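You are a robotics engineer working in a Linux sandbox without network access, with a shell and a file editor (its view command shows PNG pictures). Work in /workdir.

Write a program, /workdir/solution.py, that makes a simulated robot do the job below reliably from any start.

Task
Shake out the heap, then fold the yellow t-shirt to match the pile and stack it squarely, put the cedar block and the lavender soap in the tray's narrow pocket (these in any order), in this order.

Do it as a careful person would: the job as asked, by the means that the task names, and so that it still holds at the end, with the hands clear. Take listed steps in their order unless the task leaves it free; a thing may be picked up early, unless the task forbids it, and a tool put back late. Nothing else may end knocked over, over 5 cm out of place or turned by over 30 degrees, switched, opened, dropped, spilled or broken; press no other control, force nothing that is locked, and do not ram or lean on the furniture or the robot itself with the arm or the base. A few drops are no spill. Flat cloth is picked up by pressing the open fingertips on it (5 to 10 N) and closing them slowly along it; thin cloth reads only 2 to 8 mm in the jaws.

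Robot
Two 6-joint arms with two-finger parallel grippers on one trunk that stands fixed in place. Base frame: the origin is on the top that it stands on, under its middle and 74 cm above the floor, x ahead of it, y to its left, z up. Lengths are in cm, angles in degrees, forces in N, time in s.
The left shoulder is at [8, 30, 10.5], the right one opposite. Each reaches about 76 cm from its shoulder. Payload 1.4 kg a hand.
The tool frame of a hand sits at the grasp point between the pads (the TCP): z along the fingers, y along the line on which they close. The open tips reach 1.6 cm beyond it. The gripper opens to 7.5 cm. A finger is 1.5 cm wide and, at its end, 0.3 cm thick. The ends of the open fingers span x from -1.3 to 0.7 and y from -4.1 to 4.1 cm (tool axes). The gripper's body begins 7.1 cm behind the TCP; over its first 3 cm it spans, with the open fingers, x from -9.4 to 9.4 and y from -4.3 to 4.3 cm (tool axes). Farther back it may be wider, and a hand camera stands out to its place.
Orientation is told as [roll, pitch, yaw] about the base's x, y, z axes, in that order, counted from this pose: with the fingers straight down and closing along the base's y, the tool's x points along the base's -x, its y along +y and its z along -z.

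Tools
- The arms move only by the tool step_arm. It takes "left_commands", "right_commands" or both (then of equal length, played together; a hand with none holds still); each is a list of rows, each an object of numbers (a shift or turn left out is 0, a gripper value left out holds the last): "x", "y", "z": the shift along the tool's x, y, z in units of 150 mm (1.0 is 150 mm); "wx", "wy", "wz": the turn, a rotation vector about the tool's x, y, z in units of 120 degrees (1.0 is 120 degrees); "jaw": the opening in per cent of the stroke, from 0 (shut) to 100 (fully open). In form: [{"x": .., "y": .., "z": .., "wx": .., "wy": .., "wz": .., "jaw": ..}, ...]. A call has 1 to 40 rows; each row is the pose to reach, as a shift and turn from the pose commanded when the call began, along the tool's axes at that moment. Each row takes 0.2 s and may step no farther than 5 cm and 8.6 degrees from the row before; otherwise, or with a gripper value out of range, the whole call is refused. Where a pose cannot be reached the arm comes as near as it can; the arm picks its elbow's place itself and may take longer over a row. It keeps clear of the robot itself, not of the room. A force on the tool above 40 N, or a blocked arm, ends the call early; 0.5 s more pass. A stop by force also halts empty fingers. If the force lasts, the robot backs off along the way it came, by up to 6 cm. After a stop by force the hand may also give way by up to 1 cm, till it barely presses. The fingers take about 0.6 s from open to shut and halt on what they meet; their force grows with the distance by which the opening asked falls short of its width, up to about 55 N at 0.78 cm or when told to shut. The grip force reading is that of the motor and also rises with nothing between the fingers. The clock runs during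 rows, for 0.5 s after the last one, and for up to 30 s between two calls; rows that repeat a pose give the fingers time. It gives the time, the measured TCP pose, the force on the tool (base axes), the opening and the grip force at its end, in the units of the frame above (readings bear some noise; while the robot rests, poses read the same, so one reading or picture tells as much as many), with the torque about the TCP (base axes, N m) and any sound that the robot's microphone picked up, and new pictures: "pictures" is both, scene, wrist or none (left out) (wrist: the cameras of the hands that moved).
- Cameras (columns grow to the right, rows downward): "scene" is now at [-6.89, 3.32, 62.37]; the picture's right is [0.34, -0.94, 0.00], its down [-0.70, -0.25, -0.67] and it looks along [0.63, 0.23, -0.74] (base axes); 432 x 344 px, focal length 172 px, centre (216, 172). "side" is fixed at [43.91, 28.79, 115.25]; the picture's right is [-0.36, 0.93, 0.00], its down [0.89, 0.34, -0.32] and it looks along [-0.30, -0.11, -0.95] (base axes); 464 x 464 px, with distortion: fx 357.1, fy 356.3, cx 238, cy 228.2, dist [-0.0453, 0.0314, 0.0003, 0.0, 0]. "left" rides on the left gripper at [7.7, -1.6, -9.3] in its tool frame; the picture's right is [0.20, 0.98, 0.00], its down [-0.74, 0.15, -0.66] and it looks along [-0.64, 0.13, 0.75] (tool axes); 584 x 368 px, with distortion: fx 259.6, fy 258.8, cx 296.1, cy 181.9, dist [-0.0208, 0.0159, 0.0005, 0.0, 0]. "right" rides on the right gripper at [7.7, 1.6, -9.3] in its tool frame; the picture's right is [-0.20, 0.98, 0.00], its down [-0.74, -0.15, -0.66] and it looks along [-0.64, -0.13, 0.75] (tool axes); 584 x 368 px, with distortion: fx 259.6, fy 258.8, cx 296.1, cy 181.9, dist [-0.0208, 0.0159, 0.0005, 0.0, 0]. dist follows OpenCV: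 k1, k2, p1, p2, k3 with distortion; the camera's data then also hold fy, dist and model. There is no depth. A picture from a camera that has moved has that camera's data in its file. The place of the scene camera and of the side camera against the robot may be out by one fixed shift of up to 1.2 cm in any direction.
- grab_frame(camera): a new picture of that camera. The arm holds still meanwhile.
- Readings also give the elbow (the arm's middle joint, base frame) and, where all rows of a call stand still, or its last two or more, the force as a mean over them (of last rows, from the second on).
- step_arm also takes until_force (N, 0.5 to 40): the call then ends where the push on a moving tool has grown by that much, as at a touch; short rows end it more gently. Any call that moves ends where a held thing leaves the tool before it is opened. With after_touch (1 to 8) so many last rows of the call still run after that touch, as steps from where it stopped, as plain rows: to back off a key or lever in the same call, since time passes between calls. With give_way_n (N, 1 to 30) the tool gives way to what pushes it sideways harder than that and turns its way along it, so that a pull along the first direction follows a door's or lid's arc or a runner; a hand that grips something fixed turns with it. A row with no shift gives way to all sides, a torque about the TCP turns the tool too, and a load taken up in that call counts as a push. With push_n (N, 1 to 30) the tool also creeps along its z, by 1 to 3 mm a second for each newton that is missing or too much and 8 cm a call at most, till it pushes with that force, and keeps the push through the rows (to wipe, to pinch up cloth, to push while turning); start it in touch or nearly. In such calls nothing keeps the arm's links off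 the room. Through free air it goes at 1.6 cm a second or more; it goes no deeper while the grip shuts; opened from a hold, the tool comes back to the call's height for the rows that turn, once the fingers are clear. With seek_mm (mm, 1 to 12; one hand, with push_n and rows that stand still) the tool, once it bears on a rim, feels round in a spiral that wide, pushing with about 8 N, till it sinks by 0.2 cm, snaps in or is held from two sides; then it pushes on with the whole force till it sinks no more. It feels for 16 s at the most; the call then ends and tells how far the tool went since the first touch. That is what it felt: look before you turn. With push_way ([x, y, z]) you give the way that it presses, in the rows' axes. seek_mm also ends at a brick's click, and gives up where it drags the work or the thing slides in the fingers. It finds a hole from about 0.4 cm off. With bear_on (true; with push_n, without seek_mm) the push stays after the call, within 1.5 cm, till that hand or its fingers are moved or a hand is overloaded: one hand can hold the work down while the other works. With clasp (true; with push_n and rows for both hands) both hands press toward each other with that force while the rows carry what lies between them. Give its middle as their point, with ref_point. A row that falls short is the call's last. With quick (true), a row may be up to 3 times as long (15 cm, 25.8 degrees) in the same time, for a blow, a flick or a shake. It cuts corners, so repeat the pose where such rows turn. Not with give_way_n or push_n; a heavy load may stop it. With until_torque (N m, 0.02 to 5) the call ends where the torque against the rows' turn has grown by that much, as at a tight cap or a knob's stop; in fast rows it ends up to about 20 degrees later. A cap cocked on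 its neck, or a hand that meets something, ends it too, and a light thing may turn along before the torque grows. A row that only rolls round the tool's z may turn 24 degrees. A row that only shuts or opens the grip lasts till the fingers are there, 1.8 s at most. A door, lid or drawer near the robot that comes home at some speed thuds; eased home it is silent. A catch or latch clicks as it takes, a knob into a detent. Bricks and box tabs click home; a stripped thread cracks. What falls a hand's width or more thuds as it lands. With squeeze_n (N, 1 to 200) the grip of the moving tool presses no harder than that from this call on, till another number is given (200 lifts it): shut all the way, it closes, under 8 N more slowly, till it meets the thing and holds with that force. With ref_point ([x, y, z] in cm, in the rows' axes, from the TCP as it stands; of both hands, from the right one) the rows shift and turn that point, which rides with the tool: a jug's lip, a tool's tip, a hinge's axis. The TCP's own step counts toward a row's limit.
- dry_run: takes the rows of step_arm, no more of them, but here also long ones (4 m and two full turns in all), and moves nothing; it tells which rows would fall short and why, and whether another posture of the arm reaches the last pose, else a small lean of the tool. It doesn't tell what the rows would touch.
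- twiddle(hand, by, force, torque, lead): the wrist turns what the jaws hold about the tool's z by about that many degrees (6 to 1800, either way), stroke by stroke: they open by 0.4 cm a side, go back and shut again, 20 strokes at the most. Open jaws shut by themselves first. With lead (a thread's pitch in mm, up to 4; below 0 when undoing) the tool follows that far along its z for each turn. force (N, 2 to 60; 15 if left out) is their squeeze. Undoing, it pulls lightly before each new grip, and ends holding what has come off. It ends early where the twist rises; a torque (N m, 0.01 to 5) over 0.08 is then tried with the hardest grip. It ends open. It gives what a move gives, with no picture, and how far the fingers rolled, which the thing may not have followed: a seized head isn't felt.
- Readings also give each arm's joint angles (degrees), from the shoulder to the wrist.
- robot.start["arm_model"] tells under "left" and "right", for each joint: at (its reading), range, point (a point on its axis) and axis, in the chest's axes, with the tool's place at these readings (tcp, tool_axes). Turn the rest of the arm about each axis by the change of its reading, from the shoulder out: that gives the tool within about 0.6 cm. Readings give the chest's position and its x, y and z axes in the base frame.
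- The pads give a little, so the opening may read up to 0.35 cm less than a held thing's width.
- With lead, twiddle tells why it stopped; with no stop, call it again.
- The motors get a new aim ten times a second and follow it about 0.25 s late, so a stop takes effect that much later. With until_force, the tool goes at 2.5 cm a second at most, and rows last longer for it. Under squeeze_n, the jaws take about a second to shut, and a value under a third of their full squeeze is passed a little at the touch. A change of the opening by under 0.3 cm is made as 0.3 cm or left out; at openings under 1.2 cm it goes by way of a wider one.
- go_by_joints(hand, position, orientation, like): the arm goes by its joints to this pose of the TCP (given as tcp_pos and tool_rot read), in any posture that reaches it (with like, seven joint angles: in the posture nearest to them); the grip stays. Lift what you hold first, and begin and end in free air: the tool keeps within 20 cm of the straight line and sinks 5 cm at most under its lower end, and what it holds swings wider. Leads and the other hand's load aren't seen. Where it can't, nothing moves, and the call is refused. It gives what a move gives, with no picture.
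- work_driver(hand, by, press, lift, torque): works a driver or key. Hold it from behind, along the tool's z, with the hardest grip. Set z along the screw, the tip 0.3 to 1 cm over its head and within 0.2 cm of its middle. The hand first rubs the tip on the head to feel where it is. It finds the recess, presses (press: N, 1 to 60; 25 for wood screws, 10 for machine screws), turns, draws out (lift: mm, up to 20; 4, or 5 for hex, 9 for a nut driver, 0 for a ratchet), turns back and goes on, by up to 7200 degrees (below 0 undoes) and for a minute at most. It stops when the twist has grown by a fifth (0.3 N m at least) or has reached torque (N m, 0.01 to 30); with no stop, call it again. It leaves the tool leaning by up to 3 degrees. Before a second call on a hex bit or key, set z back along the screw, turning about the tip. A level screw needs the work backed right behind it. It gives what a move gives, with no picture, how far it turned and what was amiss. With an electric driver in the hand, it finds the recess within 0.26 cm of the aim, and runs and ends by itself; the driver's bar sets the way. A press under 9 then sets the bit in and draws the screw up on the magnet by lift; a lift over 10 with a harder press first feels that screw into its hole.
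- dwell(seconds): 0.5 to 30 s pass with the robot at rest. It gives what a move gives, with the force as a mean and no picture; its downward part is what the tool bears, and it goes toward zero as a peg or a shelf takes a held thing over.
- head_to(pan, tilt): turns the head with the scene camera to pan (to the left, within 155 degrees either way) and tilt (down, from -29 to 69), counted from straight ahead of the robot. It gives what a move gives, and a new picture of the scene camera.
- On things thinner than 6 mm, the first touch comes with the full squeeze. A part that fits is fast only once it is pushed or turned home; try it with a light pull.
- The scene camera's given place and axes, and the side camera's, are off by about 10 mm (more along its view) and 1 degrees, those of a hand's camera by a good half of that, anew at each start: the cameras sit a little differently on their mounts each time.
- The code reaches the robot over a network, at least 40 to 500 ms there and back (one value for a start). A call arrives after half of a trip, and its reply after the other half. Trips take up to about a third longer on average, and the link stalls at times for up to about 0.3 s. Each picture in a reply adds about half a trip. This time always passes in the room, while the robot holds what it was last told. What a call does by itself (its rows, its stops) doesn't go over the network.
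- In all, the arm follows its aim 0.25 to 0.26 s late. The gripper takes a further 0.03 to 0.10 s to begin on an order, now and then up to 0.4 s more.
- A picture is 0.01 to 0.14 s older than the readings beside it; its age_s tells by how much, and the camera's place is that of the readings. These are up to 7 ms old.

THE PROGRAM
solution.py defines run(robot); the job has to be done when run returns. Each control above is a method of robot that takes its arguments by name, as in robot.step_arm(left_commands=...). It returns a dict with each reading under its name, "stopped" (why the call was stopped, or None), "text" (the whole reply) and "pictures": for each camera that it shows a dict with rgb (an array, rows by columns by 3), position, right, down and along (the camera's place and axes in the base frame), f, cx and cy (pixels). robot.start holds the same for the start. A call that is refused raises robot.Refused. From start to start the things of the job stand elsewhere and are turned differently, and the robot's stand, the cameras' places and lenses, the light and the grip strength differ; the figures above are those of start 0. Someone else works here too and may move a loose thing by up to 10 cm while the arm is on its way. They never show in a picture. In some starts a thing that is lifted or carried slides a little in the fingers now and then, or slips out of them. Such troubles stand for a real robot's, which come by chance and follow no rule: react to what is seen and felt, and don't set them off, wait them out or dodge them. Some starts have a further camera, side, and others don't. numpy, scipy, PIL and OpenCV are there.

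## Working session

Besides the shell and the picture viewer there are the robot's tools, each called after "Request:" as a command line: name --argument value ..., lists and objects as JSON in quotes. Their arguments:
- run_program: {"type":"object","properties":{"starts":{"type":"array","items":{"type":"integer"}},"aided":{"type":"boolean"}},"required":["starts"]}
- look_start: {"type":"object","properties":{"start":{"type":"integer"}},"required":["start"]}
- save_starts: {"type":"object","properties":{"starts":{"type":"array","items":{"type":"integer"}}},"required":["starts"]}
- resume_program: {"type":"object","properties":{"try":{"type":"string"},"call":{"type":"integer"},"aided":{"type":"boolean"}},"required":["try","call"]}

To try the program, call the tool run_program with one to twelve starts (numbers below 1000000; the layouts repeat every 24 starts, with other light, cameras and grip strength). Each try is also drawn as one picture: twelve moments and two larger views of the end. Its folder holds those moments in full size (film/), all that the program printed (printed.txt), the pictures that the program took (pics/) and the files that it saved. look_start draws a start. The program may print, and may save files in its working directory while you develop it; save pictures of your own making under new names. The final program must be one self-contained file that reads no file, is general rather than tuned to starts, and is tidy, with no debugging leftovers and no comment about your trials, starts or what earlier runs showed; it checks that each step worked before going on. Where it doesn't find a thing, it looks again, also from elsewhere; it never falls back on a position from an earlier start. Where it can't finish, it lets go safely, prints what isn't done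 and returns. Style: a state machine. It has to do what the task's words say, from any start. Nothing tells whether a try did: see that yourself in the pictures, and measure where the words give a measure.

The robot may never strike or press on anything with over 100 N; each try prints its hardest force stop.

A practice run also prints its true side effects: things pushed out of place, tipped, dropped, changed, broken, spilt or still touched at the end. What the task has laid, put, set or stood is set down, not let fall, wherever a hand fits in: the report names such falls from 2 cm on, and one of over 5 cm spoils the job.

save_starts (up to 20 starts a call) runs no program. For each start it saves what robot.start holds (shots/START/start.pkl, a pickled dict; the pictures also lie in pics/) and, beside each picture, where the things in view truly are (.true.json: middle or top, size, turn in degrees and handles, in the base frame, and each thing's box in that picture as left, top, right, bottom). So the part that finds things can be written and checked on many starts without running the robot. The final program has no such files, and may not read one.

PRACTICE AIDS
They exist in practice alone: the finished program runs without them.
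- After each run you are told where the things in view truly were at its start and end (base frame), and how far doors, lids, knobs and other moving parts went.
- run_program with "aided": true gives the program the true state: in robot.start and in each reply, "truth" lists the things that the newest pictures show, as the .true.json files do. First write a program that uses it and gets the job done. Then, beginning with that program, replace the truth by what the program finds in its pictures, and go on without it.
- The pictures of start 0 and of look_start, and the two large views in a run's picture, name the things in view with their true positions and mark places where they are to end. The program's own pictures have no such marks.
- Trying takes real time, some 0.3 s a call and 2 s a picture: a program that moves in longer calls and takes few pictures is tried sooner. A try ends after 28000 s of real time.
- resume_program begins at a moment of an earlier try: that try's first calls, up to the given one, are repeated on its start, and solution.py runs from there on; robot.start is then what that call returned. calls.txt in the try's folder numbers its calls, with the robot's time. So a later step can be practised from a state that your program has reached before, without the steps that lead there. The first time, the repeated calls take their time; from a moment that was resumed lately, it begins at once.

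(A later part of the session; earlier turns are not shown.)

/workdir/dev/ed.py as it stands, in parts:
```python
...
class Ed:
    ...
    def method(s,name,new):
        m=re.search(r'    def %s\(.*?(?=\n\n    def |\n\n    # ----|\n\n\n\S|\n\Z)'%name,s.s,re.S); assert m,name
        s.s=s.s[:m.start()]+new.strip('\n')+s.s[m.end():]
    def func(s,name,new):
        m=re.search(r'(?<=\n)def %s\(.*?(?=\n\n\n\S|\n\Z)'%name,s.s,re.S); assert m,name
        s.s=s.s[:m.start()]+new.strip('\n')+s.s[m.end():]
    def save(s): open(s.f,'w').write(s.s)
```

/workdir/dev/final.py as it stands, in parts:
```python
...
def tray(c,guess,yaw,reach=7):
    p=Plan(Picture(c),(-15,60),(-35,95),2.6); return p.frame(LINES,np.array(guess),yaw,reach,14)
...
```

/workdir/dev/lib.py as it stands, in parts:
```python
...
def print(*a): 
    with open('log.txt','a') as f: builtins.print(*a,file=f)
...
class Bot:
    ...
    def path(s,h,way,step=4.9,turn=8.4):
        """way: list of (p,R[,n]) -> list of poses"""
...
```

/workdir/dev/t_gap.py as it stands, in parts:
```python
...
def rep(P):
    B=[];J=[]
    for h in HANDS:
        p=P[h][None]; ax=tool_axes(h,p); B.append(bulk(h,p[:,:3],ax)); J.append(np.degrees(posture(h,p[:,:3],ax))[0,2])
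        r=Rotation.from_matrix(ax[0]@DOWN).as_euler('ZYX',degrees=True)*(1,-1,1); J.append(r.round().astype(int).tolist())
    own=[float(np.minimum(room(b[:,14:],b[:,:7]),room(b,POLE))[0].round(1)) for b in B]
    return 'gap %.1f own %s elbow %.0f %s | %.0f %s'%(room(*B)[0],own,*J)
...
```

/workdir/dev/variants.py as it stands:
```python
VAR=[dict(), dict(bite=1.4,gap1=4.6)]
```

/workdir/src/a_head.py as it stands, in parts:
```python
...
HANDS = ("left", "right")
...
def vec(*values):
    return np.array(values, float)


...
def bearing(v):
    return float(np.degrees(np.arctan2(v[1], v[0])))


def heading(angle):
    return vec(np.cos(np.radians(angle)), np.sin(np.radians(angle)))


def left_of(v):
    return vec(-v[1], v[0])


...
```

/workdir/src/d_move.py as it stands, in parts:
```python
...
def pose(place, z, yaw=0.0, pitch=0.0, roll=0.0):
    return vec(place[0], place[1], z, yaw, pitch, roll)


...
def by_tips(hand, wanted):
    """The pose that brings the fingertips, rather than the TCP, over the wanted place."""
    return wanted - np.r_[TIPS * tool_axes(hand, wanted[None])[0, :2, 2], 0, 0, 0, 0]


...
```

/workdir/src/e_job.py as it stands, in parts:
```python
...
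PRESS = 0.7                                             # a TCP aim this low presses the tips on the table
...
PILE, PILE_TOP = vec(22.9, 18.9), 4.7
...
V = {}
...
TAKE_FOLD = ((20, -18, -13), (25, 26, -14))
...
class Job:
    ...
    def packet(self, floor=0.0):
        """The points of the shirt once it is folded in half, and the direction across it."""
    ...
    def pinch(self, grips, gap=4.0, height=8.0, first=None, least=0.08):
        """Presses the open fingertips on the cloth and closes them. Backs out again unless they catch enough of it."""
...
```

```bash
cd /workdir; cat src/b_see.py; cat src/c_shape.py
```

```text
# ---------------------------------------------------------------- pictures

# Colours as (log red/green, log blue/green), counted from the table's own colour.
TINTS = {"shirt": (0.29, -0.57), "block": (0.58, -0.15), "soap": (0.19, 0.33), "pile": (0.23, 0.38),
         "tray": (0.2, 0.08)}
PLATE_X, PLATE_Y, PLATE_Z = (2.6, 9.3), 20.0, 0.2     # inner ends of the arms' mounting plates
PLATE_HOLES = np.array([(x, y, 0.1) for y in (21, 25) for x in (4, 8)])
Box = namedtuple("Box", "middle yaw size contrast")    # size: along the yaw's heading and across it


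class Picture:
    """A camera picture with its pose; `mount` is a correction (shift, turn) in the camera's axes."""

    def __init__(self, data, mount=np.zeros(6)):
        self.data = data
        axes = np.array([data["right"], data["down"], data["along"]], float).T
        self.position = np.array(data["position"], float) + axes @ mount[:3]
        self.axes = axes @ Rotation.from_rotvec(np.radians(mount[3:])).as_matrix()
        self.matrix = np.array([[data["f"], 0, data["cx"]], [0, data.get("fy", data["f"]), data["cy"]], [0, 0, 1]])
        self.distortion = np.array(data.get("dist", np.zeros(5)), float)

    def pixels(self, points):
        x, y, z = np.moveaxis((np.asarray(points, float) - self.position) @ self.axes, -1, 0)
        z = np.maximum(z, 1e-3)
        x, y = np.clip(x / z, -3, 3), np.clip(y / z, -3, 3)
        k1, k2, p1, p2, k3 = self.distortion
        r = x * x + y * y
        gain = 1 + r * (k1 + r * (k2 + r * k3))
        x, y = x * gain + 2 * p1 * x * y + p2 * (r + 2 * x * x), y * gain + p1 * (r + 2 * y * y) + 2 * p2 * x * y
        return np.stack([x, y], -1) * self.matrix.diagonal()[:2] + self.matrix[:2, 2]

    def rays(self, pixels):
        flat = cv2.undistortPoints(np.array(pixels, float).reshape(-1, 1, 2), self.matrix, self.distortion)[:, 0]
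        return np.c_[flat, np.ones(len(flat))] @ self.axes.T

    def places(self, pixels, z):
        rays = self.rays(pixels)
        return self.position[:2] + rays[:, :2] * ((z - self.position[2]) / rays[:, 2])[:, None]


class Plan:
    """A picture redrawn from above on the level z: rows run along x, columns along y."""

    def __init__(self, picture, xs, ys, z, table_tint=(0, 0), cell=0.25):
        self.origin, self.cell, self.z, self.eye = vec(xs[0], ys[0]), cell, z, picture.position
        self.x, self.y = np.meshgrid(np.arange(*xs, cell), np.arange(*ys, cell), indexing="ij")
        u, v = np.moveaxis(picture.pixels(np.dstack([self.x, self.y, 0 * self.x + z])).astype(np.float32), -1, 0)
        rgb = np.asarray(picture.data["rgb"], np.float32)
        self.seen = (u > 1) & (v > 1) & (u < rgb.shape[1] - 2) & (v < rgb.shape[0] - 2)
        self.rgb = cv2.remap(cv2.GaussianBlur(rgb, (0, 0), 0.5), u, v, cv2.INTER_LINEAR, None, cv2.BORDER_REPLICATE)
        red, self.light, blue = np.moveaxis(np.log(self.rgb + 6), -1, 0)
        self.red, self.blue = red - self.light - table_tint[0], blue - self.light - table_tint[1]

    def points(self, mask):
        return np.c_[self.x[mask], self.y[mask]]

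    def sample(self, field, points):
        cells = np.moveaxis((np.asarray(points, float) - self.origin) / self.cell, -1, 0)
        return ndimage.map_coordinates(np.asarray(field, np.float32), cells, order=1, mode="nearest")

    def smooth(self, field, cm):
        return cv2.GaussianBlur(np.asarray(field, np.float32), (0, 0), cm / self.cell)

    def disc(self, radius):
        return cv2.getStructuringElement(cv2.MORPH_ELLIPSE, (2 * round(radius / self.cell) + 1,) * 2)

    def opened(self, mask, radius):
        return cv2.morphologyEx(mask.astype(np.uint8), cv2.MORPH_OPEN, self.disc(radius)) > 0

    def closed(self, mask, radius):
        return cv2.morphologyEx(mask.astype(np.uint8), cv2.MORPH_CLOSE, self.disc(radius)) > 0

    def area(self, mask):
        return mask.sum() * self.cell ** 2

    def blobs(self, mask, least):
        """The connected parts of a mask that are at least so large, largest first."""
        count, labels, stats, _ = cv2.connectedComponentsWithStats(mask.astype(np.uint8))
        order = sorted(range(1, count), key=lambda i: -stats[i, cv2.CC_STAT_AREA])
        return [labels == i for i in order if stats[i, cv2.CC_STAT_AREA] * self.cell ** 2 >= least]

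    def outline(self, mask):
        contours, _ = cv2.findContours(mask.astype(np.uint8), cv2.RETR_EXTERNAL, cv2.CHAIN_APPROX_NONE)
        return max(contours, key=len)[:, 0, ::-1] * self.cell + self.origin

    def likeness(self, name, spread=22):
        """What share of the way from the table's colour to the named one each place shows."""
        tint = vec(*TINTS[name])
        along = (self.red * tint[0] + self.blue * tint[1]) / (tint @ tint)
        off = wrapped(np.degrees(np.arctan2(self.blue, self.red)) - bearing(tint))
        return np.clip(along, 0, 1) * (self.seen & (np.abs(off) < spread))

    def box(self, field, middle, yaw, size, heights, reach, swing, give=0.0):
        """Fits an upright box to where `field` is high, within a reach and a swing of the guess.

        Its sides may give by so much from the size. Gives middle, yaw, size and the contrast at the sides.
        """
        steps = np.arange(-round(reach * 10), round(reach * 10) + 1) / 10
        allowed = np.abs(steps[:, None] + steps) <= give + 0.01
        fits = []
        for turn in yaw + np.linspace(-swing, swing, 25):
            drops = []
            for side in range(4):
                normal, half, breadth = heading(turn + 90 * side), size[side % 2] / 2, size[1 - side % 2] / 2
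                z = heights[int((self.eye[:2] - middle) @ normal < half)]
                rim = middle + (half + steps)[:, None, None] * normal + np.linspace(-0.75, 0.75, 14)[:, None] * breadth * left_of(normal)
                rim = self.eye[:2] + (rim - self.eye[:2]) * (self.eye[2] - self.z) / (self.eye[2] - z)
                drops.append(sum(self.sample(field, rim - d * normal) - self.sample(field, rim + d * normal) for d in (0.2, 0.5)).mean(1) / 2)
            pairs = [np.where(allowed, drops[axis][:, None] + drops[axis + 2], -9) for axis in (0, 1)]
            moved = np.array([steps[list(np.unravel_index(pair.argmax(), pair.shape))] for pair in pairs])
            shift = (moved[:, 0] - moved[:, 1]) / 2
            fits.append(Box(middle + shift[0] * heading(turn) + shift[1] * heading(turn + 90), turn,
                            size + moved.sum(1), sum(pair.max() for pair in pairs) / 4))
        return max(fits, key=lambda fit: fit.contrast)

    def frame(self, lines, middle, yaw, reach, swing):
        """Fits a frame of thin bright lines, within a reach and a swing of the guess: (middle, yaw, contrast).

        `lines` gives the offsets of those that cross the yaw's heading, and of those that run along it.
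        """
        steps, fits = np.arange(-reach, reach, 0.1), []
        for turn in yaw + np.arange(-swing, swing + 0.1, 0.5):
            place, contrast = middle, 0
            for axis, offsets in enumerate(lines):
                normal = heading(turn + 90 * axis)
                run = np.linspace(-0.8, 0.8, 30)[:, None] * max(lines[1 - axis]) * left_of(normal)
                at = place + np.add.outer(steps, offsets)[..., None, None] * normal + run
                sides = [self.sample(self.light, at) - self.sample(self.light, at + d * normal) for d in (-0.7, 0.7)]
                ridges = np.clip(np.minimum(*sides) + sum(sides) / 4, -0.05, 0.3).mean((1, 2))
                place, contrast = place + steps[ridges.argmax()] * normal, contrast + ridges.max() / 2
            fits.append(Box(place, turn, None, contrast))
        return max(fits, key=lambda fit: fit.contrast)

    def greenest(self):
        """The table's colour, where it fills a good part of the plan."""
        red, blue = self.smooth(self.red, 0.5)[self.seen], self.smooth(self.blue, 0.5)[self.seen]
        bare = red < np.percentile(red, 20) + 0.05
        return vec(np.median(red[bare]), np.median(blue[bare]))


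def fit_line(u, v, keep=0.7):
    """v = a + b u through the points that agree best; gives (a, b) and those points."""
    chosen = np.abs(v - np.median(v)) <= np.quantile(np.abs(v - np.median(v)), keep)
    for _ in range(5):
        b, a = np.polyfit(u[chosen], v[chosen], 1)
        miss = np.abs(v - a - b * u)
        chosen = miss <= max(np.quantile(miss, keep), 0.15)
    return (a, b), chosen


def plate_end(picture, tint, side):
    """The pixel of the middle of a mounting plate's inner end."""
    plan = Plan(picture, (-5, 17), sorted((side * 12, side * 32)), PLATE_Z, tint, cell=0.1)
    bare = plan.light - 1.5 * np.clip(plan.red + plan.blue, -0.1, 0.35)
    middle, half = vec(np.mean(PLATE_X), side * PLATE_Y), np.ptp(PLATE_X) / 2
    shifts = np.stack(np.meshgrid(*[np.arange(-4.5, 4.5, 0.1)] * 2), -1).reshape(-1, 1, 2)
    end = [(x, 0) for x in np.linspace(0.6 - half, half - 0.6, 12)]
    edges = [(end, (0, -side))] + [([(s * half, side * y) for y in np.linspace(0.6, 4, 8)], (s, 0)) for s in (1, -1)]
    score = 0
    for points, normal in edges:
        at, step = middle + shifts + points, 0.25 * vec(*normal)
        score = score + np.sqrt(np.maximum((plan.sample(bare, at + step) - plan.sample(bare, at - step)).mean(1), 0))
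    return picture.pixels(np.r_[middle + shifts[score.argmax(), 0], PLATE_Z])


def plate_holes(picture, side):
    """The places and the pixels of those screw holes in a mounting plate that a hand's camera shows."""
    plan, holes = Plan(picture, (-4, 16), sorted((side * 14, side * 32)), 0.1, cell=0.1), PLATE_HOLES * (1, side, 1)
    light = plan.smooth(plan.light, 0.12)
    spots = np.clip(light - cv2.morphologyEx(light, cv2.MORPH_OPEN, plan.disc(0.6)), 0, 0.35) * plan.seen
    middle, shifts = holes[:, :2].mean(0), np.stack(np.meshgrid(*[np.arange(-6, 6, 0.15)] * 2), -1).reshape(-1, 1, 2)
    trials = np.vstack([middle + shifts + scale * (holes[:, :2] - middle) @ np.array([heading(turn), heading(turn + 90)])
                        for turn in range(-9, 10, 3) for scale in (0.93, 1, 1.07)])
    found = []
    for hole, place in zip(holes, trials[np.sqrt(plan.sample(plan.smooth(spots, 0.2), trials)).sum(1).argmax()]):
        weights = np.maximum(spots - 0.08, 0) * (np.hypot(plan.x - place[0], plan.y - place[1]) < 0.65)
        if plan.area(weights) > 0.015:
            found.append((hole, picture.pixels([np.average(field, weights=weights) for field in (plan.x, plan.y)] + [hole[2]])))
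    return [np.array(column) for column in zip(*found)] if len(found) > 2 else None


def table_edge(picture, tint, axis, sign, span):
    """Pixels on a straight edge of the table: the front one (axis 0, sign 1) or the right one (1, -1)."""
    plan = Plan(picture, (-16, 76), (-76, 34), 0, tint)
    table = np.hypot(plan.smooth(plan.red, 0.4), plan.smooth(plan.blue, 0.4)) < 0.13
    normal, along = sign * np.eye(2)[axis], np.arange(*span, 0.5)
    lines = np.stack(np.meshgrid(np.arange(28, 70, 0.25), np.arange(-0.07, 0.071, 0.01)), -1).reshape(-1, 2)
    rims = (lines[:, :1] + lines[:, 1:] * along)[..., None] * normal + along[:, None] * np.eye(2)[1 - axis]
    drops = plan.sample(plan.light, rims - 0.7 * normal) - plan.sample(plan.light, rims + 0.7 * normal)
    drops = np.clip(drops, 0, 0.8) * plan.sample(table & plan.seen, rims - 1.5 * normal)
    best = drops.sum(1).argmax()
    rim, steps = rims[best][drops[best] > 0.5 * drops[best].max()], np.arange(-1.2, 1.21, 0.1)
    falls = np.maximum(-np.diff(plan.sample(np.exp(plan.light), rim[:, None] + steps[:, None] * normal)), 0) ** 2
    rim = rim + (falls @ (steps[1:] - 0.05) / (falls.sum(1) + 1e-6))[:, None] * normal
    rim = rim[fit_line(rim[:, 1 - axis], rim[:, axis])[1]]
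    return picture.pixels(np.c_[rim, np.zeros(len(rim))])


def calibrate(data):
    """From a view of the table: the head camera's mounting error, the table's colour, front x and right y."""
    picture = Picture(data)
    tint = Plan(picture, (-6, 32), (-19, 19), 0).greenest()
    ends = [plate_end(picture, tint, side) for side in (1, -1)]
    front, right = table_edge(picture, tint, 0, 1, (-34, 30)), table_edge(picture, tint, 1, -1, (-12, 48))

    def misses(mount):
        trial = Picture(data, mount)
        plates = trial.places(ends, PLATE_Z) - [(np.mean(PLATE_X), side * PLATE_Y) for side in (1, -1)]
        xs, ys = trial.places(front, 0)[:, 0], trial.places(right, 0)[:, 1]
        return np.r_[plates.ravel() / 0.12, (xs - xs.mean()) / (0.04 * len(xs) ** 0.5),
                     (ys - ys.mean()) / (0.06 * len(ys) ** 0.5), mount / [0.7, 0.7, 1.1, 0.7, 0.7, 0.7]]

    mount = least_squares(misses, np.zeros(6)).x
    picture = Picture(data, mount)
    return mount, tint, picture.places(front, 0)[:, 0].mean(), picture.places(right, 0)[:, 1].mean()


# ---------------------------------------------------------------- outlines

def resampled(outline, step=0.25):
    """A closed outline as evenly spaced, lightly smoothed points that run anticlockwise."""
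    if cv2.contourArea(outline.astype(np.float32), oriented=True) < 0:
        outline = outline[::-1]
    ring = ndimage.gaussian_filter1d(outline, 1.2, axis=0, mode="wrap")
    ring = np.vstack([ring, ring[:1]])
    run = np.r_[0, np.cumsum(np.linalg.norm(np.diff(ring, axis=0), axis=1))]
    return np.stack([np.interp(np.arange(0, run[-1], step), run, ring[:, i]) for i in (0, 1)], -1)


def corners(ring, arm=2.5, least=35):
    """The outward corners of a resampled outline: (point, outward direction, bend)."""
    n = int(arm / 0.25)
    before, after = ring - np.roll(ring, n, 0), np.roll(ring, -n, 0) - ring
    bend = wrapped(np.degrees(np.arctan2(after[:, 1], after[:, 0]) - np.arctan2(before[:, 1], before[:, 0])))
    peaks = np.flatnonzero((bend == ndimage.maximum_filter1d(bend, n, mode="wrap")) & (bend > least))
    return [(ring[i], unit(unit(before[i]) - unit(after[i])), bend[i]) for i in peaks]


def opposite_tips(ring, eye):
    """Two sharp corners far apart, left one first. What lies behind a heap counts less: it may be the heap's top."""
    found, middle = corners(ring), ring.mean(0)
    away = unit(middle - eye[:2])

    def merit(a, b):
        behind = sum(max(0, (p - middle) @ away) for p in (a[0], b[0]))
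        return np.linalg.norm(a[0] - b[0]) + 0.06 * (min(a[2], 90) + min(b[2], 90)) - 0.35 * behind

    pairs = [(a, b) for a in found for b in found if a[0][1] > b[0][1] + 6]
    if not pairs:
        raise Trouble("the shirt shows no corners to take")
    return max(pairs, key=lambda pair: merit(*pair))


def side_line(points, normal, span):
    """The straight edge that bounds these points towards `normal`, within a span to the left of it: (normal, offset)."""
    along, out = points @ left_of(normal), points @ normal
    stations = [s for s in np.arange(*span, 0.5) if (np.abs(along - s) < 0.25).any()]
    if len(stations) < 6:
        raise Trouble("an edge of the shirt is not in view")
    (a, b), _ = fit_line(np.array(stations), np.array([out[np.abs(along - s) < 0.25].max() for s in stations]))
    return unit(normal - b * left_of(normal)), a / np.hypot(1, b)


def hull_moments(points):
    """The middle, the stretch (two numbers for its amount and direction) and the area of the points' hull."""
    m = cv2.moments(cv2.convexHull(np.float32(points)))
    area = m["m00"] + 1e-9
    return vec(m["m10"], m["m01"]) / area, vec(m["mu20"] - m["mu02"], 2 * m["mu11"]) / area, area


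def small_things(plan, name, where):
    """What looks like the named thing, on any of its faces: (misfit, middle, yaw of its length), the best first."""
    like = plan.likeness(name, 20) * (plan.light > np.median(plan.light[plan.seen]) - 0.8) * where
    tinted, found = (plan.likeness(name, 90) > 0.5) & where, []
    signs = np.array([(a, b, c) for a in (-0.5, 0.5) for b in (-0.5, 0.5) for c in (-0.5, 0.5)])
    for part in plan.blobs(plan.closed(like > 0.5, 1.2), 5):
        part = ndimage.binary_fill_holes(part | tinted & (cv2.dilate(part.astype(np.uint8), plan.disc(0.75)) > 0))
        middle, stretch, area = hull_moments(plan.points(part))
        slant, fits = (middle - plan.eye[:2]) / (plan.eye[2] - plan.z), []
        for odds, order in ((0, [0, 1, 2]), (0.7, [0, 2, 1]), (0.9, [1, 2, 0])):
            length, width, height = vec(*THINGS[name])[order]
            scale = (plan.eye[2] - plan.z) / (plan.eye[2] - height / 2)
            for yaw in range(0, 180, 2):
                model = hull_moments(scale * signs @ [length * heading(yaw), width * heading(yaw + 90), height * slant])
                misfit = np.linalg.norm(model[1] - stretch) + 2 * abs(np.log(area / model[2])) + 2 * (1 - like[part].mean())
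                fits.append((odds + misfit, middle - (height / 2 - plan.z) * slant, yaw))
        found.append(min(fits, key=lambda fit: fit[0]))
    return sorted(found, key=lambda thing: thing[0])
```

```bash
cd /workdir; cat src/d_move.py; cat dev/build.py; cat dev/ed.py
```

```text
# ---------------------------------------------------------------- arms
# A pose is (x, y, z, yaw, pitch, roll). With pitch the fingers point ahead along the yaw's heading and
# both tips stay level; with roll they point to the left of it, along the line on which they close.

DOWN = np.diag([-1.0, 1, -1])
SHOULDER = {hand: vec(6, 30 * SIDE[hand], 10.5) for hand in HANDS}
UPPER_ARM, FOREARM, WRIST, HAND, CRANK = 26.4, 25.22, 7.4, 16.63, 4.4
JOINT_RANGE = vec(-148, -88, 19, -74, 2, -118), vec(173, 118, 161, 101.7, 178, 118)
REST, SAG = vec(39.7, 29.5, 12), 0.8                    # where the left TCP is as it reads, but for this sag
ERROR_SPREAD = vec(0.6, 0.5, 0.5, 2.5, 1.7, 2.7, 0.3, 0.3, 0.5, 0.35, 0.35, 0.35)   # six joints, then the camera's mount
TIPS = 1.6                                              # how far the fingertips reach beyond the TCP


def pose(place, z, yaw=0.0, pitch=0.0, roll=0.0):
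    return vec(place[0], place[1], z, yaw, pitch, roll)


def posture(hand, place, axes):
    """The six joint angles, in radians, that bring the tool to a place with these axes."""
    x, z = axes[..., 0], axes[..., 2]
    wrist = place - CRANK * x - HAND * z - SHOULDER[hand]
    swing = np.arctan2(wrist[..., 1], wrist[..., 0])
    cos, sin = np.cos(swing), np.sin(swing)
    dip = wrapped(np.arctan2(z[..., 0] * cos + z[..., 1] * sin, z[..., 2]) - np.pi / 2, 2 * np.pi) + np.pi / 2
    out, up = np.hypot(wrist[..., 0], wrist[..., 1]) - 2 - WRIST * np.sin(dip), wrist[..., 2] - WRIST * np.cos(dip)
    elbow = np.arccos(np.clip((out ** 2 + up ** 2 - UPPER_ARM ** 2 - FOREARM ** 2) / (2 * UPPER_ARM * FOREARM), -1, 1))
    lift = np.arctan2(out, up) - np.arctan2(FOREARM * np.sin(elbow), UPPER_ARM + FOREARM * np.cos(elbow))
    aside = np.pi / 2 + np.arcsin(np.clip(z[..., 1] * cos - z[..., 0] * sin, -1, 1))
    unrolled = np.stack([cos * np.cos(dip), sin * np.cos(dip), -np.sin(dip)], -1)
    roll = np.arctan2((x * np.cross(z, unrolled)).sum(-1), (x * unrolled).sum(-1))
    return np.stack([swing, lift, elbow, dip - lift - elbow, aside, roll], -1)


def tool_at(hand, joints):
    """The tool's place and axes at these joint angles."""
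    swing, lift, elbow, bend, aside, roll = np.moveaxis(joints, -1, 0)[..., None]
    way = lambda dip: np.concatenate([np.sin(dip) * np.cos(swing), np.sin(dip) * np.sin(swing), np.cos(dip)], -1)
    dip, level = lift + elbow + bend, way(0 * lift + np.pi / 2)
    wrist = SHOULDER[hand] + 2 * level + UPPER_ARM * way(lift) + FOREARM * way(lift + elbow) + WRIST * way(dip)
    z = np.sin(aside) * way(dip) - np.cos(aside) * np.cross((0, 0, 1), level)
    x = np.cos(roll) * way(dip + np.pi / 2) + np.sin(roll) * np.cross(z, way(dip + np.pi / 2))
    return wrist + CRANK * x + HAND * z, np.stack([x, np.cross(z, x), z], -1)


def deviation(hand, place, axes, offsets):
    """The shift and the turn from where the tool reads to where it is, when the joints are off by these angles."""
    def change(joints, offsets):
        (read, read_axes), (true, true_axes) = tool_at(hand, joints), tool_at(hand, joints + np.radians(offsets))
        return true - read, true_axes @ np.swapaxes(read_axes, -1, -2)

    rest = REST * (1, SIDE[hand], 1)
    farther = np.linalg.norm((place - SHOULDER[hand])[..., :2], axis=-1) - np.linalg.norm((rest - SHOULDER[hand])[:2])
    shift, turn = change(posture(hand, place, axes), offsets + np.multiply.outer(farther, (0, 0.02, 0, 0, 0, 0)))
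    return shift - change(posture(hand, rest, DOWN), offsets)[0] - (0, 0, SAG), turn


def hand_picture(hand, tool, data, errors):
    """A hand camera's picture from its true place, given the tool's pose as read and the arm's errors."""
    shift, turn = deviation(hand, *tool, errors[:6])
    axes = {name: turn @ data[name] for name in ("right", "down", "along")}
    return Picture({**data, **axes, "position": tool[0] + shift + turn @ (data["position"] - tool[0])}, errors[6:])


def arm_errors(hand, sights):
    """The errors that best explain these sights of known places: (tool, picture's data, places, pixels)."""
    def misses(errors):
        return np.concatenate([(hand_picture(hand, tool, data, errors).pixels(places) - pixels).ravel()
                               for tool, data, places, pixels in sights] + [errors / ERROR_SPREAD])

    start = least_squares(misses, np.zeros(12), loss="soft_l1", f_scale=3).x
    return least_squares(misses, start, loss="cauchy", f_scale=3).x


def joint_margin(hand, place, axes):
    """By how many degrees the arm's joints stay inside their range; negative where it cannot reach."""
    joints = np.degrees(posture(hand, place, axes)) * (-SIDE[hand], 1, 1, 1, 1, 1)
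    return np.minimum(joints - JOINT_RANGE[0], JOINT_RANGE[1] - joints).min(-1)


def plain_axes(poses):
    return Rotation.from_euler("ZYX", np.asarray(poses)[..., 3:] * (1, -1, 1), degrees=True).as_matrix() @ DOWN


def tool_axes(hand, poses):
    """The tool's axes for each pose, leaning away from the shoulder as far as reaching it takes."""
    away = poses[:, :2] - SHOULDER[hand][:2]
    pivot = np.c_[away[:, 1], -away[:, 0], np.zeros(len(poses))] / np.linalg.norm(away, axis=1)[:, None]
    upright, leans = plain_axes(poses), np.radians(np.arange(0, 110, 3.0))
    trials = Rotation.from_rotvec((pivot[:, None] * leans[:, None]).reshape(-1, 3)).as_matrix()
    spare = joint_margin(hand, poses[:, None, :3], trials.reshape(len(poses), -1, 3, 3) @ upright[:, None]) - 3
    first = np.where((spare >= 0).any(1), (spare >= 0).argmax(1), spare.argmax(1))
    rows, before = np.arange(len(poses)), np.maximum(first - 1, 0)
    back = np.clip(spare[rows, first] / (spare[rows, first] - spare[rows, before] + 1e-9), 0, 1)
    lean = leans[first] - back * (leans[first] - leans[before])
    return Rotation.from_rotvec(pivot * lean[:, None]).as_matrix() @ upright


def by_tips(hand, wanted):
    """The pose that brings the fingertips, rather than the TCP, over the wanted place."""
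    return wanted - np.r_[TIPS * tool_axes(hand, wanted[None])[0, :2, 2], 0, 0, 0, 0]


def row_between(start, end):
    shift = start[1].T @ (end[0] - start[0]) / 15
    turn = np.degrees(Rotation.from_matrix(start[1].T @ end[1]).as_rotvec()) / 120
    return dict(zip(("x", "y", "z", "wx", "wy", "wz"), map(float, np.r_[shift, turn])))


class Arms:
    """Keeps track of what each hand was last told, since all rows count from that."""

    def __init__(self, robot):
        self.robot, self.reading = robot, robot.start
        self.errors = {hand: np.zeros(12) for hand in HANDS}
        self.aim = {hand: self.measured(hand) for hand in HANDS}
        self.pose = {hand: self.measured_pose(hand) for hand in HANDS}
        self.unsure = set(HANDS)

    def measured(self, hand):
        axes = Rotation.from_euler("xyz", self.reading[hand + "_tool_rot"], degrees=True).as_matrix() @ DOWN
        return np.array(self.reading[hand + "_tcp_pos"], float), axes

    def measured_pose(self, hand):
        roll, pitch, yaw = self.reading[hand + "_tool_rot"]
        return np.r_[self.reading[hand + "_tcp_pos"], yaw, -pitch, roll] + self.correction(hand, *self.measured(hand))

    def correction(self, hand, place, axes):
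        """What a pose as read lacks in place and yaw. Heights still leave out the sag that all poses share."""
        shift, turn = deviation(hand, place, axes, self.errors[hand][:6])
        yaw = Rotation.from_matrix(turn).as_rotvec(degrees=True)[..., 2:]
        return np.concatenate([shift + (0, 0, SAG), yaw * (1, 0, 0)], -1)

    def aims(self, hand, poses):
        """The places and axes to ask for, so that the tool comes to these poses."""
        poses = np.array(poses, float)
        poses -= self.correction(hand, poses[:, :3], tool_axes(hand, poses))
        return poses[:, :3], tool_axes(hand, poses)

    def picture(self, hand):
        return hand_picture(hand, self.measured(hand), self.reading["pictures"][hand], self.errors[hand])

    def opening(self, hand):
        return self.reading[hand + "_opening"]

    def call(self, name, **arguments):
        self.reading = {**self.reading, "stopped": None, **getattr(self.robot, name)(**arguments)}
        return self.reading

    def step(self, rows, **options):
        """Plays one call of (place, axes, jaw) rows for each hand.

        A row that falls short is the call's last: gives how many rows ran, and by how much that one fell short.
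        """
        commands = {hand + "_commands": [dict(row_between(self.aim[hand], row), **row[2]) for row in rows[hand]]
                    for hand in rows}
        reply = self.call("step_arm", **commands, **options)
        short = re.findall(r"(\w+) hand out of reach.*?row (\d+).*?short by ([\d.]+) cm and ([\d.]+)", reply["text"])
        count = min([int(row) for _, row, _, _ in short] + [len(one) for one in rows.values()])
        for hand in rows:
            self.aim[hand] = rows[hand][count - 1][:2]
            if reply["stopped"] or hand + " hand out of reach" in reply["text"]:
                self.aim[hand] = self.measured(hand)
                self.unsure.add(hand)
        return count, np.inf if reply["stopped"] else max([0] + [float(cm) + float(turn) / 10 for _, _, cm, turn in short])

    def settle(self, hand):
        """In free air: sets the hand's aim outright, after a call has left it in doubt."""
        (place,), (axes,) = self.aims(hand, [self.pose[hand]])
        angles = Rotation.from_matrix(axes @ DOWN).as_euler("xyz", degrees=True)
        reply = self.call("go_by_joints", hand=hand, position=place.tolist(), orientation=angles.tolist())
        if reply["stopped"]:
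            self.aim[hand], self.pose[hand] = self.measured(hand), self.measured_pose(hand)
            raise Trouble("the %s arm was stopped" % hand)
        self.aim[hand] = place, axes
        self.unsure.discard(hand)

    def can_reach(self, ways):
        """Whether the hands can pass through these poses without meeting the robot."""
        commands = {hand + "_commands": [row_between(self.aim[hand], row) for row in zip(*self.aims(hand, way))]
                    for hand, way in ways.items()}
        return "fall short" not in self.robot.dry_run(**commands)["text"]


class Motion:
    """A way for one or both hands, built leg by leg and then played."""

    def __init__(self, arms, hands):
        self.arms, self.grip, self.quick = arms, {hand: {} for hand in hands}, False
        self.pose = {hand: arms.pose[hand] for hand in hands}
        self.last = {hand: arms.aim[hand] for hand in hands}
        self.rows = {hand: [] for hand in hands}

    def jaw(self, cm, hands=HANDS):
        self.grip.update({hand: {"jaw": float(np.clip(cm / 0.075, 0, 100))} for hand in self.grip if hand in hands})
        return self

    def to(self, poses, speed=24):
        """On to these poses, at so many cm a second at the most."""
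        step, turn = speed / 5, np.radians(8.3 if speed < 25 else min(speed / 2.5, 24))
        self.quick |= speed >= 25
        places, turns, effort = {}, {}, 1e-6
        for hand in self.rows:
            way = np.linspace(self.pose[hand], poses.get(hand, self.pose[hand]), 25)
            points, axes = self.arms.aims(hand, way[1:])
            places[hand] = np.vstack([self.last[hand][0], points])
            turns[hand] = Rotation.from_matrix(np.concatenate([[self.last[hand][1]], axes]))
            effort = np.maximum(effort, np.linalg.norm(np.diff(places[hand], axis=0), axis=1) / step)
            effort = np.maximum(effort, (turns[hand][:-1].inv() * turns[hand][1:]).magnitude() / turn)
            self.pose[hand] = way[-1]
        run = np.r_[0, np.cumsum(effort)]
        marks = np.linspace(0, run[-1], int(np.ceil(run[-1])) + 1)[1:]
        for hand in self.rows:
            stops = np.stack([np.interp(marks, run, places[hand][:, i]) for i in range(3)], -1)
            self.rows[hand] += [(*row, self.grip[hand]) for row in zip(stops, Slerp(run, turns[hand])(marks).as_matrix())]
            self.last[hand] = self.rows[hand][-1][:2]
        return self

    def travel(self, poses):
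        """On through free air, giving the arms' own shoulders a wide berth."""
        bends = {}
        for hand, end in poses.items():
            start = self.pose[hand]
            share = (SHOULDER[hand][1] - start[1]) / (end[1] - start[1] + 1e-9)
            bend = start + share * (end - start)
            if 0 < share < 1 and bend[0] < 25:
                bends[hand] = np.r_[25, bend[1], max(bend[2], 11), bend[3:]]
        if bends:
            self.to({hand: bends.get(hand, (self.pose[hand] + end) / 2) for hand, end in poses.items()}, 50)
        return self.to(poses, 50)

    def by(self, x=0.0, y=0.0, z=0.0, speed=24):
        return self.to({hand: self.pose[hand] + (x, y, z, 0, 0, 0) for hand in self.rows}, speed)

    def wait(self, rows):
        """Rows that all but stand still, so that each takes its usual time whatever the fingers do."""
        for hand, (place, axes) in self.last.items():
            self.rows[hand] += [(place + (0, 0, 0.06 * (i % 2)), axes, self.grip[hand]) for i in range(rows - 1, -1, -1)]
        return self

    def shut(self, rows):
        """Fingers that rub on cloth close slowly, and stay where they are when the call ends."""
        for hand, (place, axes) in self.jaw(0).last.items():
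            self.rows[hand].append((place, axes, self.grip[hand]))
        return self.wait(rows)

    def play(self, pictures=None, slack=1.0, **options):
        """Tells whether the hands got to the end with no stop, and no row falling short by more than the slack."""
        done, count = 0, len(next(iter(self.rows.values())))
        while done < count:
            options.update({"quick": True} if self.quick else {})
            options.update({"pictures": pictures} if pictures and done + 40 >= count else {})
            ran, short = self.arms.step({hand: rows[done:done + 40] for hand, rows in self.rows.items()}, **options)
            if short > slack:
                self.arms.pose.update({hand: self.arms.measured_pose(hand) for hand in self.rows})
                return False
            done, self.quick = done + ran, self.quick or short > 0
        self.arms.pose.update(self.pose)
        return True
"""build.py dev|final -> /workdir/solution.py"""
import sys,glob,re
src=''.join(open(f).read() for f in sorted(glob.glob('/workdir/src/[a-z]_*.py')))
if sys.argv[1]=='final':
    src=re.sub(r'(?m)^.*#dbg\n','',src); assert not re.search(r'\bV\b',src)
else:
    w=open('/workdir/dev/wrap.py').read(); w=w[:w.index('def load')]+w[w.index('def safe'):]
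    src+='\n'+w+open('/workdir/dev/bulk.py').read()+open('/workdir/dev/gapcheck.py').read().split('\n',1)[1]+open('/workdir/dev/variants.py').read()+'''
_run=run; print=log
@safe
def run(robot):
    globals().setdefault('V',{}).update(VAR[number()//24%len(VAR)]); log(V)
    if type(robot).__name__=='M2': robot.patch(globals())
    R=Logged(robot); R.Job=Job
    if V.get('stop'): setattr(Job,V['stop'],lambda job:None)
    _run(R)
'''
open(sys.argv[2] if len(sys.argv)>2 else '/workdir/solution.py','w').write(src)
import re
class Ed:
    def __init__(s,f='/workdir/src/e_job.py'): s.f=f; s.s=open(f).read()
    def rep(s,a,b):
        assert s.s.count(a)>=1,a
        s.s=s.s.replace(a,b,1)
    def method(s,name,new):
        m=re.search(r'    def %s\(.*?(?=\n\n    def |\n\n    # ----|\n\n\n\S|\n\Z)'%name,s.s,re.S); assert m,name
        s.s=s.s[:m.start()]+new.strip('\n')+s.s[m.end():]
    def func(s,name,new):
        m=re.search(r'(?<=\n)def %s\(.*?(?=\n\n\n\S|\n\Z)'%name,s.s,re.S); assert m,name
        s.s=s.s[:m.start()]+new.strip('\n')+s.s[m.end():]
    def save(s): open(s.f,'w').write(s.s)
```

```bash
cd /workdir/dev; cp ../src/e_job.py e_job_044.py; cat > /tmp/e1.py <<'EOF'
import sys; sys.path.insert(0,'/workdir/dev')
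from ed import Ed
e=Ed()
e.rep('''TAKE_FOLD = ((20, -18, -13), (25, 26, -14))''','''TAKE_FOLD = ((12, -21, -12), (24, 27, -13))''')
e.func('abreast','''
def abreast(middle, z, direction, offsets, splay):
    """Both hands' poses on a line of this direction, each so far along it from the middle."""
    return {hand: by_tips(hand, pose(middle + offset * heading(direction), z, direction + yaw, pitch, roll))
            for hand, offset, (yaw, pitch, roll) in zip(HANDS, offsets, splay)}
''')
e.func('end_places','''
def left_end(points, out):
    """The middle of a folded shirt's left end, and the shirt's width there."""
    across, along = points @ out, points @ left_of(out)
    far, near = np.quantile(across[np.abs(along - along.max() + 5) < 3], (0.995, 0.005))
    reach = np.mean([along[np.abs(across - side) < 0.6].max() for side in (far - 2, near + 2)])
    return (far + near) / 2 * out + reach * left_of(out), far - near
''')
e.method('take_fold','''
    def take_fold(self, floor=0.0):
        """Pinches all layers near the ends of the last fold; gives its middle, its direction and the hands' offsets on it."""
        points, out = self.packet(floor)
        middle, width = left_end(points, out)
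        offsets = max(width / 2, 9.1) * vec(1, -1) - V.get("insets", (2.5, -1.4))
        middle -= (V.get("bite", 0.65) + 0.25 * min(self.tries, 2)) * left_of(out)
        print("fold", middle, width, bearing(out), np.ptp(points @ left_of(out)))  #dbg
        grips = abreast(middle, (floor + PRESS) - 0.3 * (floor > 0), bearing(out), offsets, V.get("take", TAKE_FOLD))
        grips["right"][:2] -= V.get("extra", 0.5) * left_of(out)
        first = {"left": grips["left"] + (5, 10, 13, 0, 0, 0), "right": grips["right"] + (5, -10, 10, 0, 0, 0)}
        self.pinch(grips, V.get("gap1", 3.7), 7, first, least=0.3)
        return middle, bearing(out), offsets
''')
e.rep('start, direction, span = self.take_fold()','start, direction, offsets = self.take_fold()')
e.rep('direction + share * turn, span, splay)','direction + share * turn, offsets, splay)')
e.rep('span = self.take_fold(PILE_TOP)[2]','offsets = self.take_fold(PILE_TOP)[2]')
e.rep('self.tray[2] + 90, span, splay)','self.tray[2] + 90, offsets, splay)')
e.save()
EOF
python3 /tmp/e1.py; cat gapcheck.py; cat t_gap.py; cat t_fold2.py
```

```text
exec(open('/workdir/dev/bulk.py').read())
_step=Arms.step
def step(self, rows, **o):
    n=len(next(iter(rows.values())))
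    B=[bulk(h,*(map(np.array,zip(*[r[:2] for r in rows[h]])) if h in rows else (np.tile(self.aim[h][0],(n,1)),np.tile(self.aim[h][1],(n,1,1))))) for h in HANDS]
    g=room(*B); own=np.minimum(*[np.minimum(room(b[:,14:],b[:,:7]),room(b,POLE)) for b in B])
    if g.min()<3 or own.min()<0.5: print('   gap %.1f row %d own %.1f row %d of %d'%(g.min(),g.argmin(),own.min(),own.argmin(),n))
    return _step(self,rows,**o)
Arms.step=step
import glob
G={}
for f in sorted(glob.glob('/workdir/src/[a-e]_*.py')): exec(compile(open(f).read(),f,'exec'),G)
exec(open('/workdir/dev/bulk.py').read(),G); globals().update(G)
def rep(P):
    B=[];J=[]
    for h in HANDS:
        p=P[h][None]; ax=tool_axes(h,p); B.append(bulk(h,p[:,:3],ax)); J.append(np.degrees(posture(h,p[:,:3],ax))[0,2])
        r=Rotation.from_matrix(ax[0]@DOWN).as_euler('ZYX',degrees=True)*(1,-1,1); J.append(r.round().astype(int).tolist())
    own=[float(np.minimum(room(b[:,14:],b[:,:7]),room(b,POLE))[0].round(1)) for b in B]
    return 'gap %.1f own %s elbow %.0f %s | %.0f %s'%(room(*B)[0],own,*J)
if __name__=='__main__':
    for span in (15,):
      for L in [(10,-25,-8),(10,-15,-12),(20,-15,-12),(25,-12,-12),(30,-10,-12),(20,-8,-14),(35,-5,-12)]:
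        for R in [(24,23,-11),(30,23,-11),(24,28,-14)]:
            print(span,L,R,rep(abreast(vec(27.7,-5.3),1.5,-3,span,(L,R))))
    for span in (16,15,13.5):
        print(span)
        for share,z,*a in HALF_FOLD: print('  ',share,rep(abreast(vec(19.5+span/2,15-35*share),max(z,1.5),0,span,a)))
import sys,re
from t_gap import *
rows=[]
for d in sorted(sum([glob.glob('/workdir/runs/%s_start*'%r) for r in sys.argv[1:]],[])):
    E={};fold=None
    for l in open(d+'/log.txt'):
        if l.startswith('errors'): E[l.split()[1]]=np.array(l.split('[')[1].strip(']\n').split(),float)
        if l.startswith('fold ['): n=[float(x) for x in re.findall(r'-?\d+\.\d*(?:e-?\d+)?',l)]; fold=n
        if 'take_fold/pinch' in l and fold:
            for h,k in zip(HANDS,(0,2)):
                m=re.search(r'\| %s (\[.*?\]) (\[.*?\]) F(\[.*?\]) o([\d.]+) g(\d+)'%h[0],l)
                if not m: continue
                p=np.array(eval(m[1]));ax=Rotation.from_euler('xyz',eval(m[2]),degrees=True).as_matrix()@DOWN
                s,t=deviation(h,p,ax,E[h][:6]); ax=t@ax; p=p+s; tip=p+1.6*ax[:,2]
                e=Rotation.from_matrix(ax@DOWN).as_euler('ZYX',degrees=True)*(1,-1,1)
                rows.append((h,l.split()[2].split('/')[0],float(m[4]),d.split('/')[-1],e.round().tolist(),(tip[:2]-fold[k:k+2]).round(1).tolist(),round(tip[2],1),eval(m[3]),'STOP' in l))
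            fold=None
for r in sorted(rows): print(*r)
```

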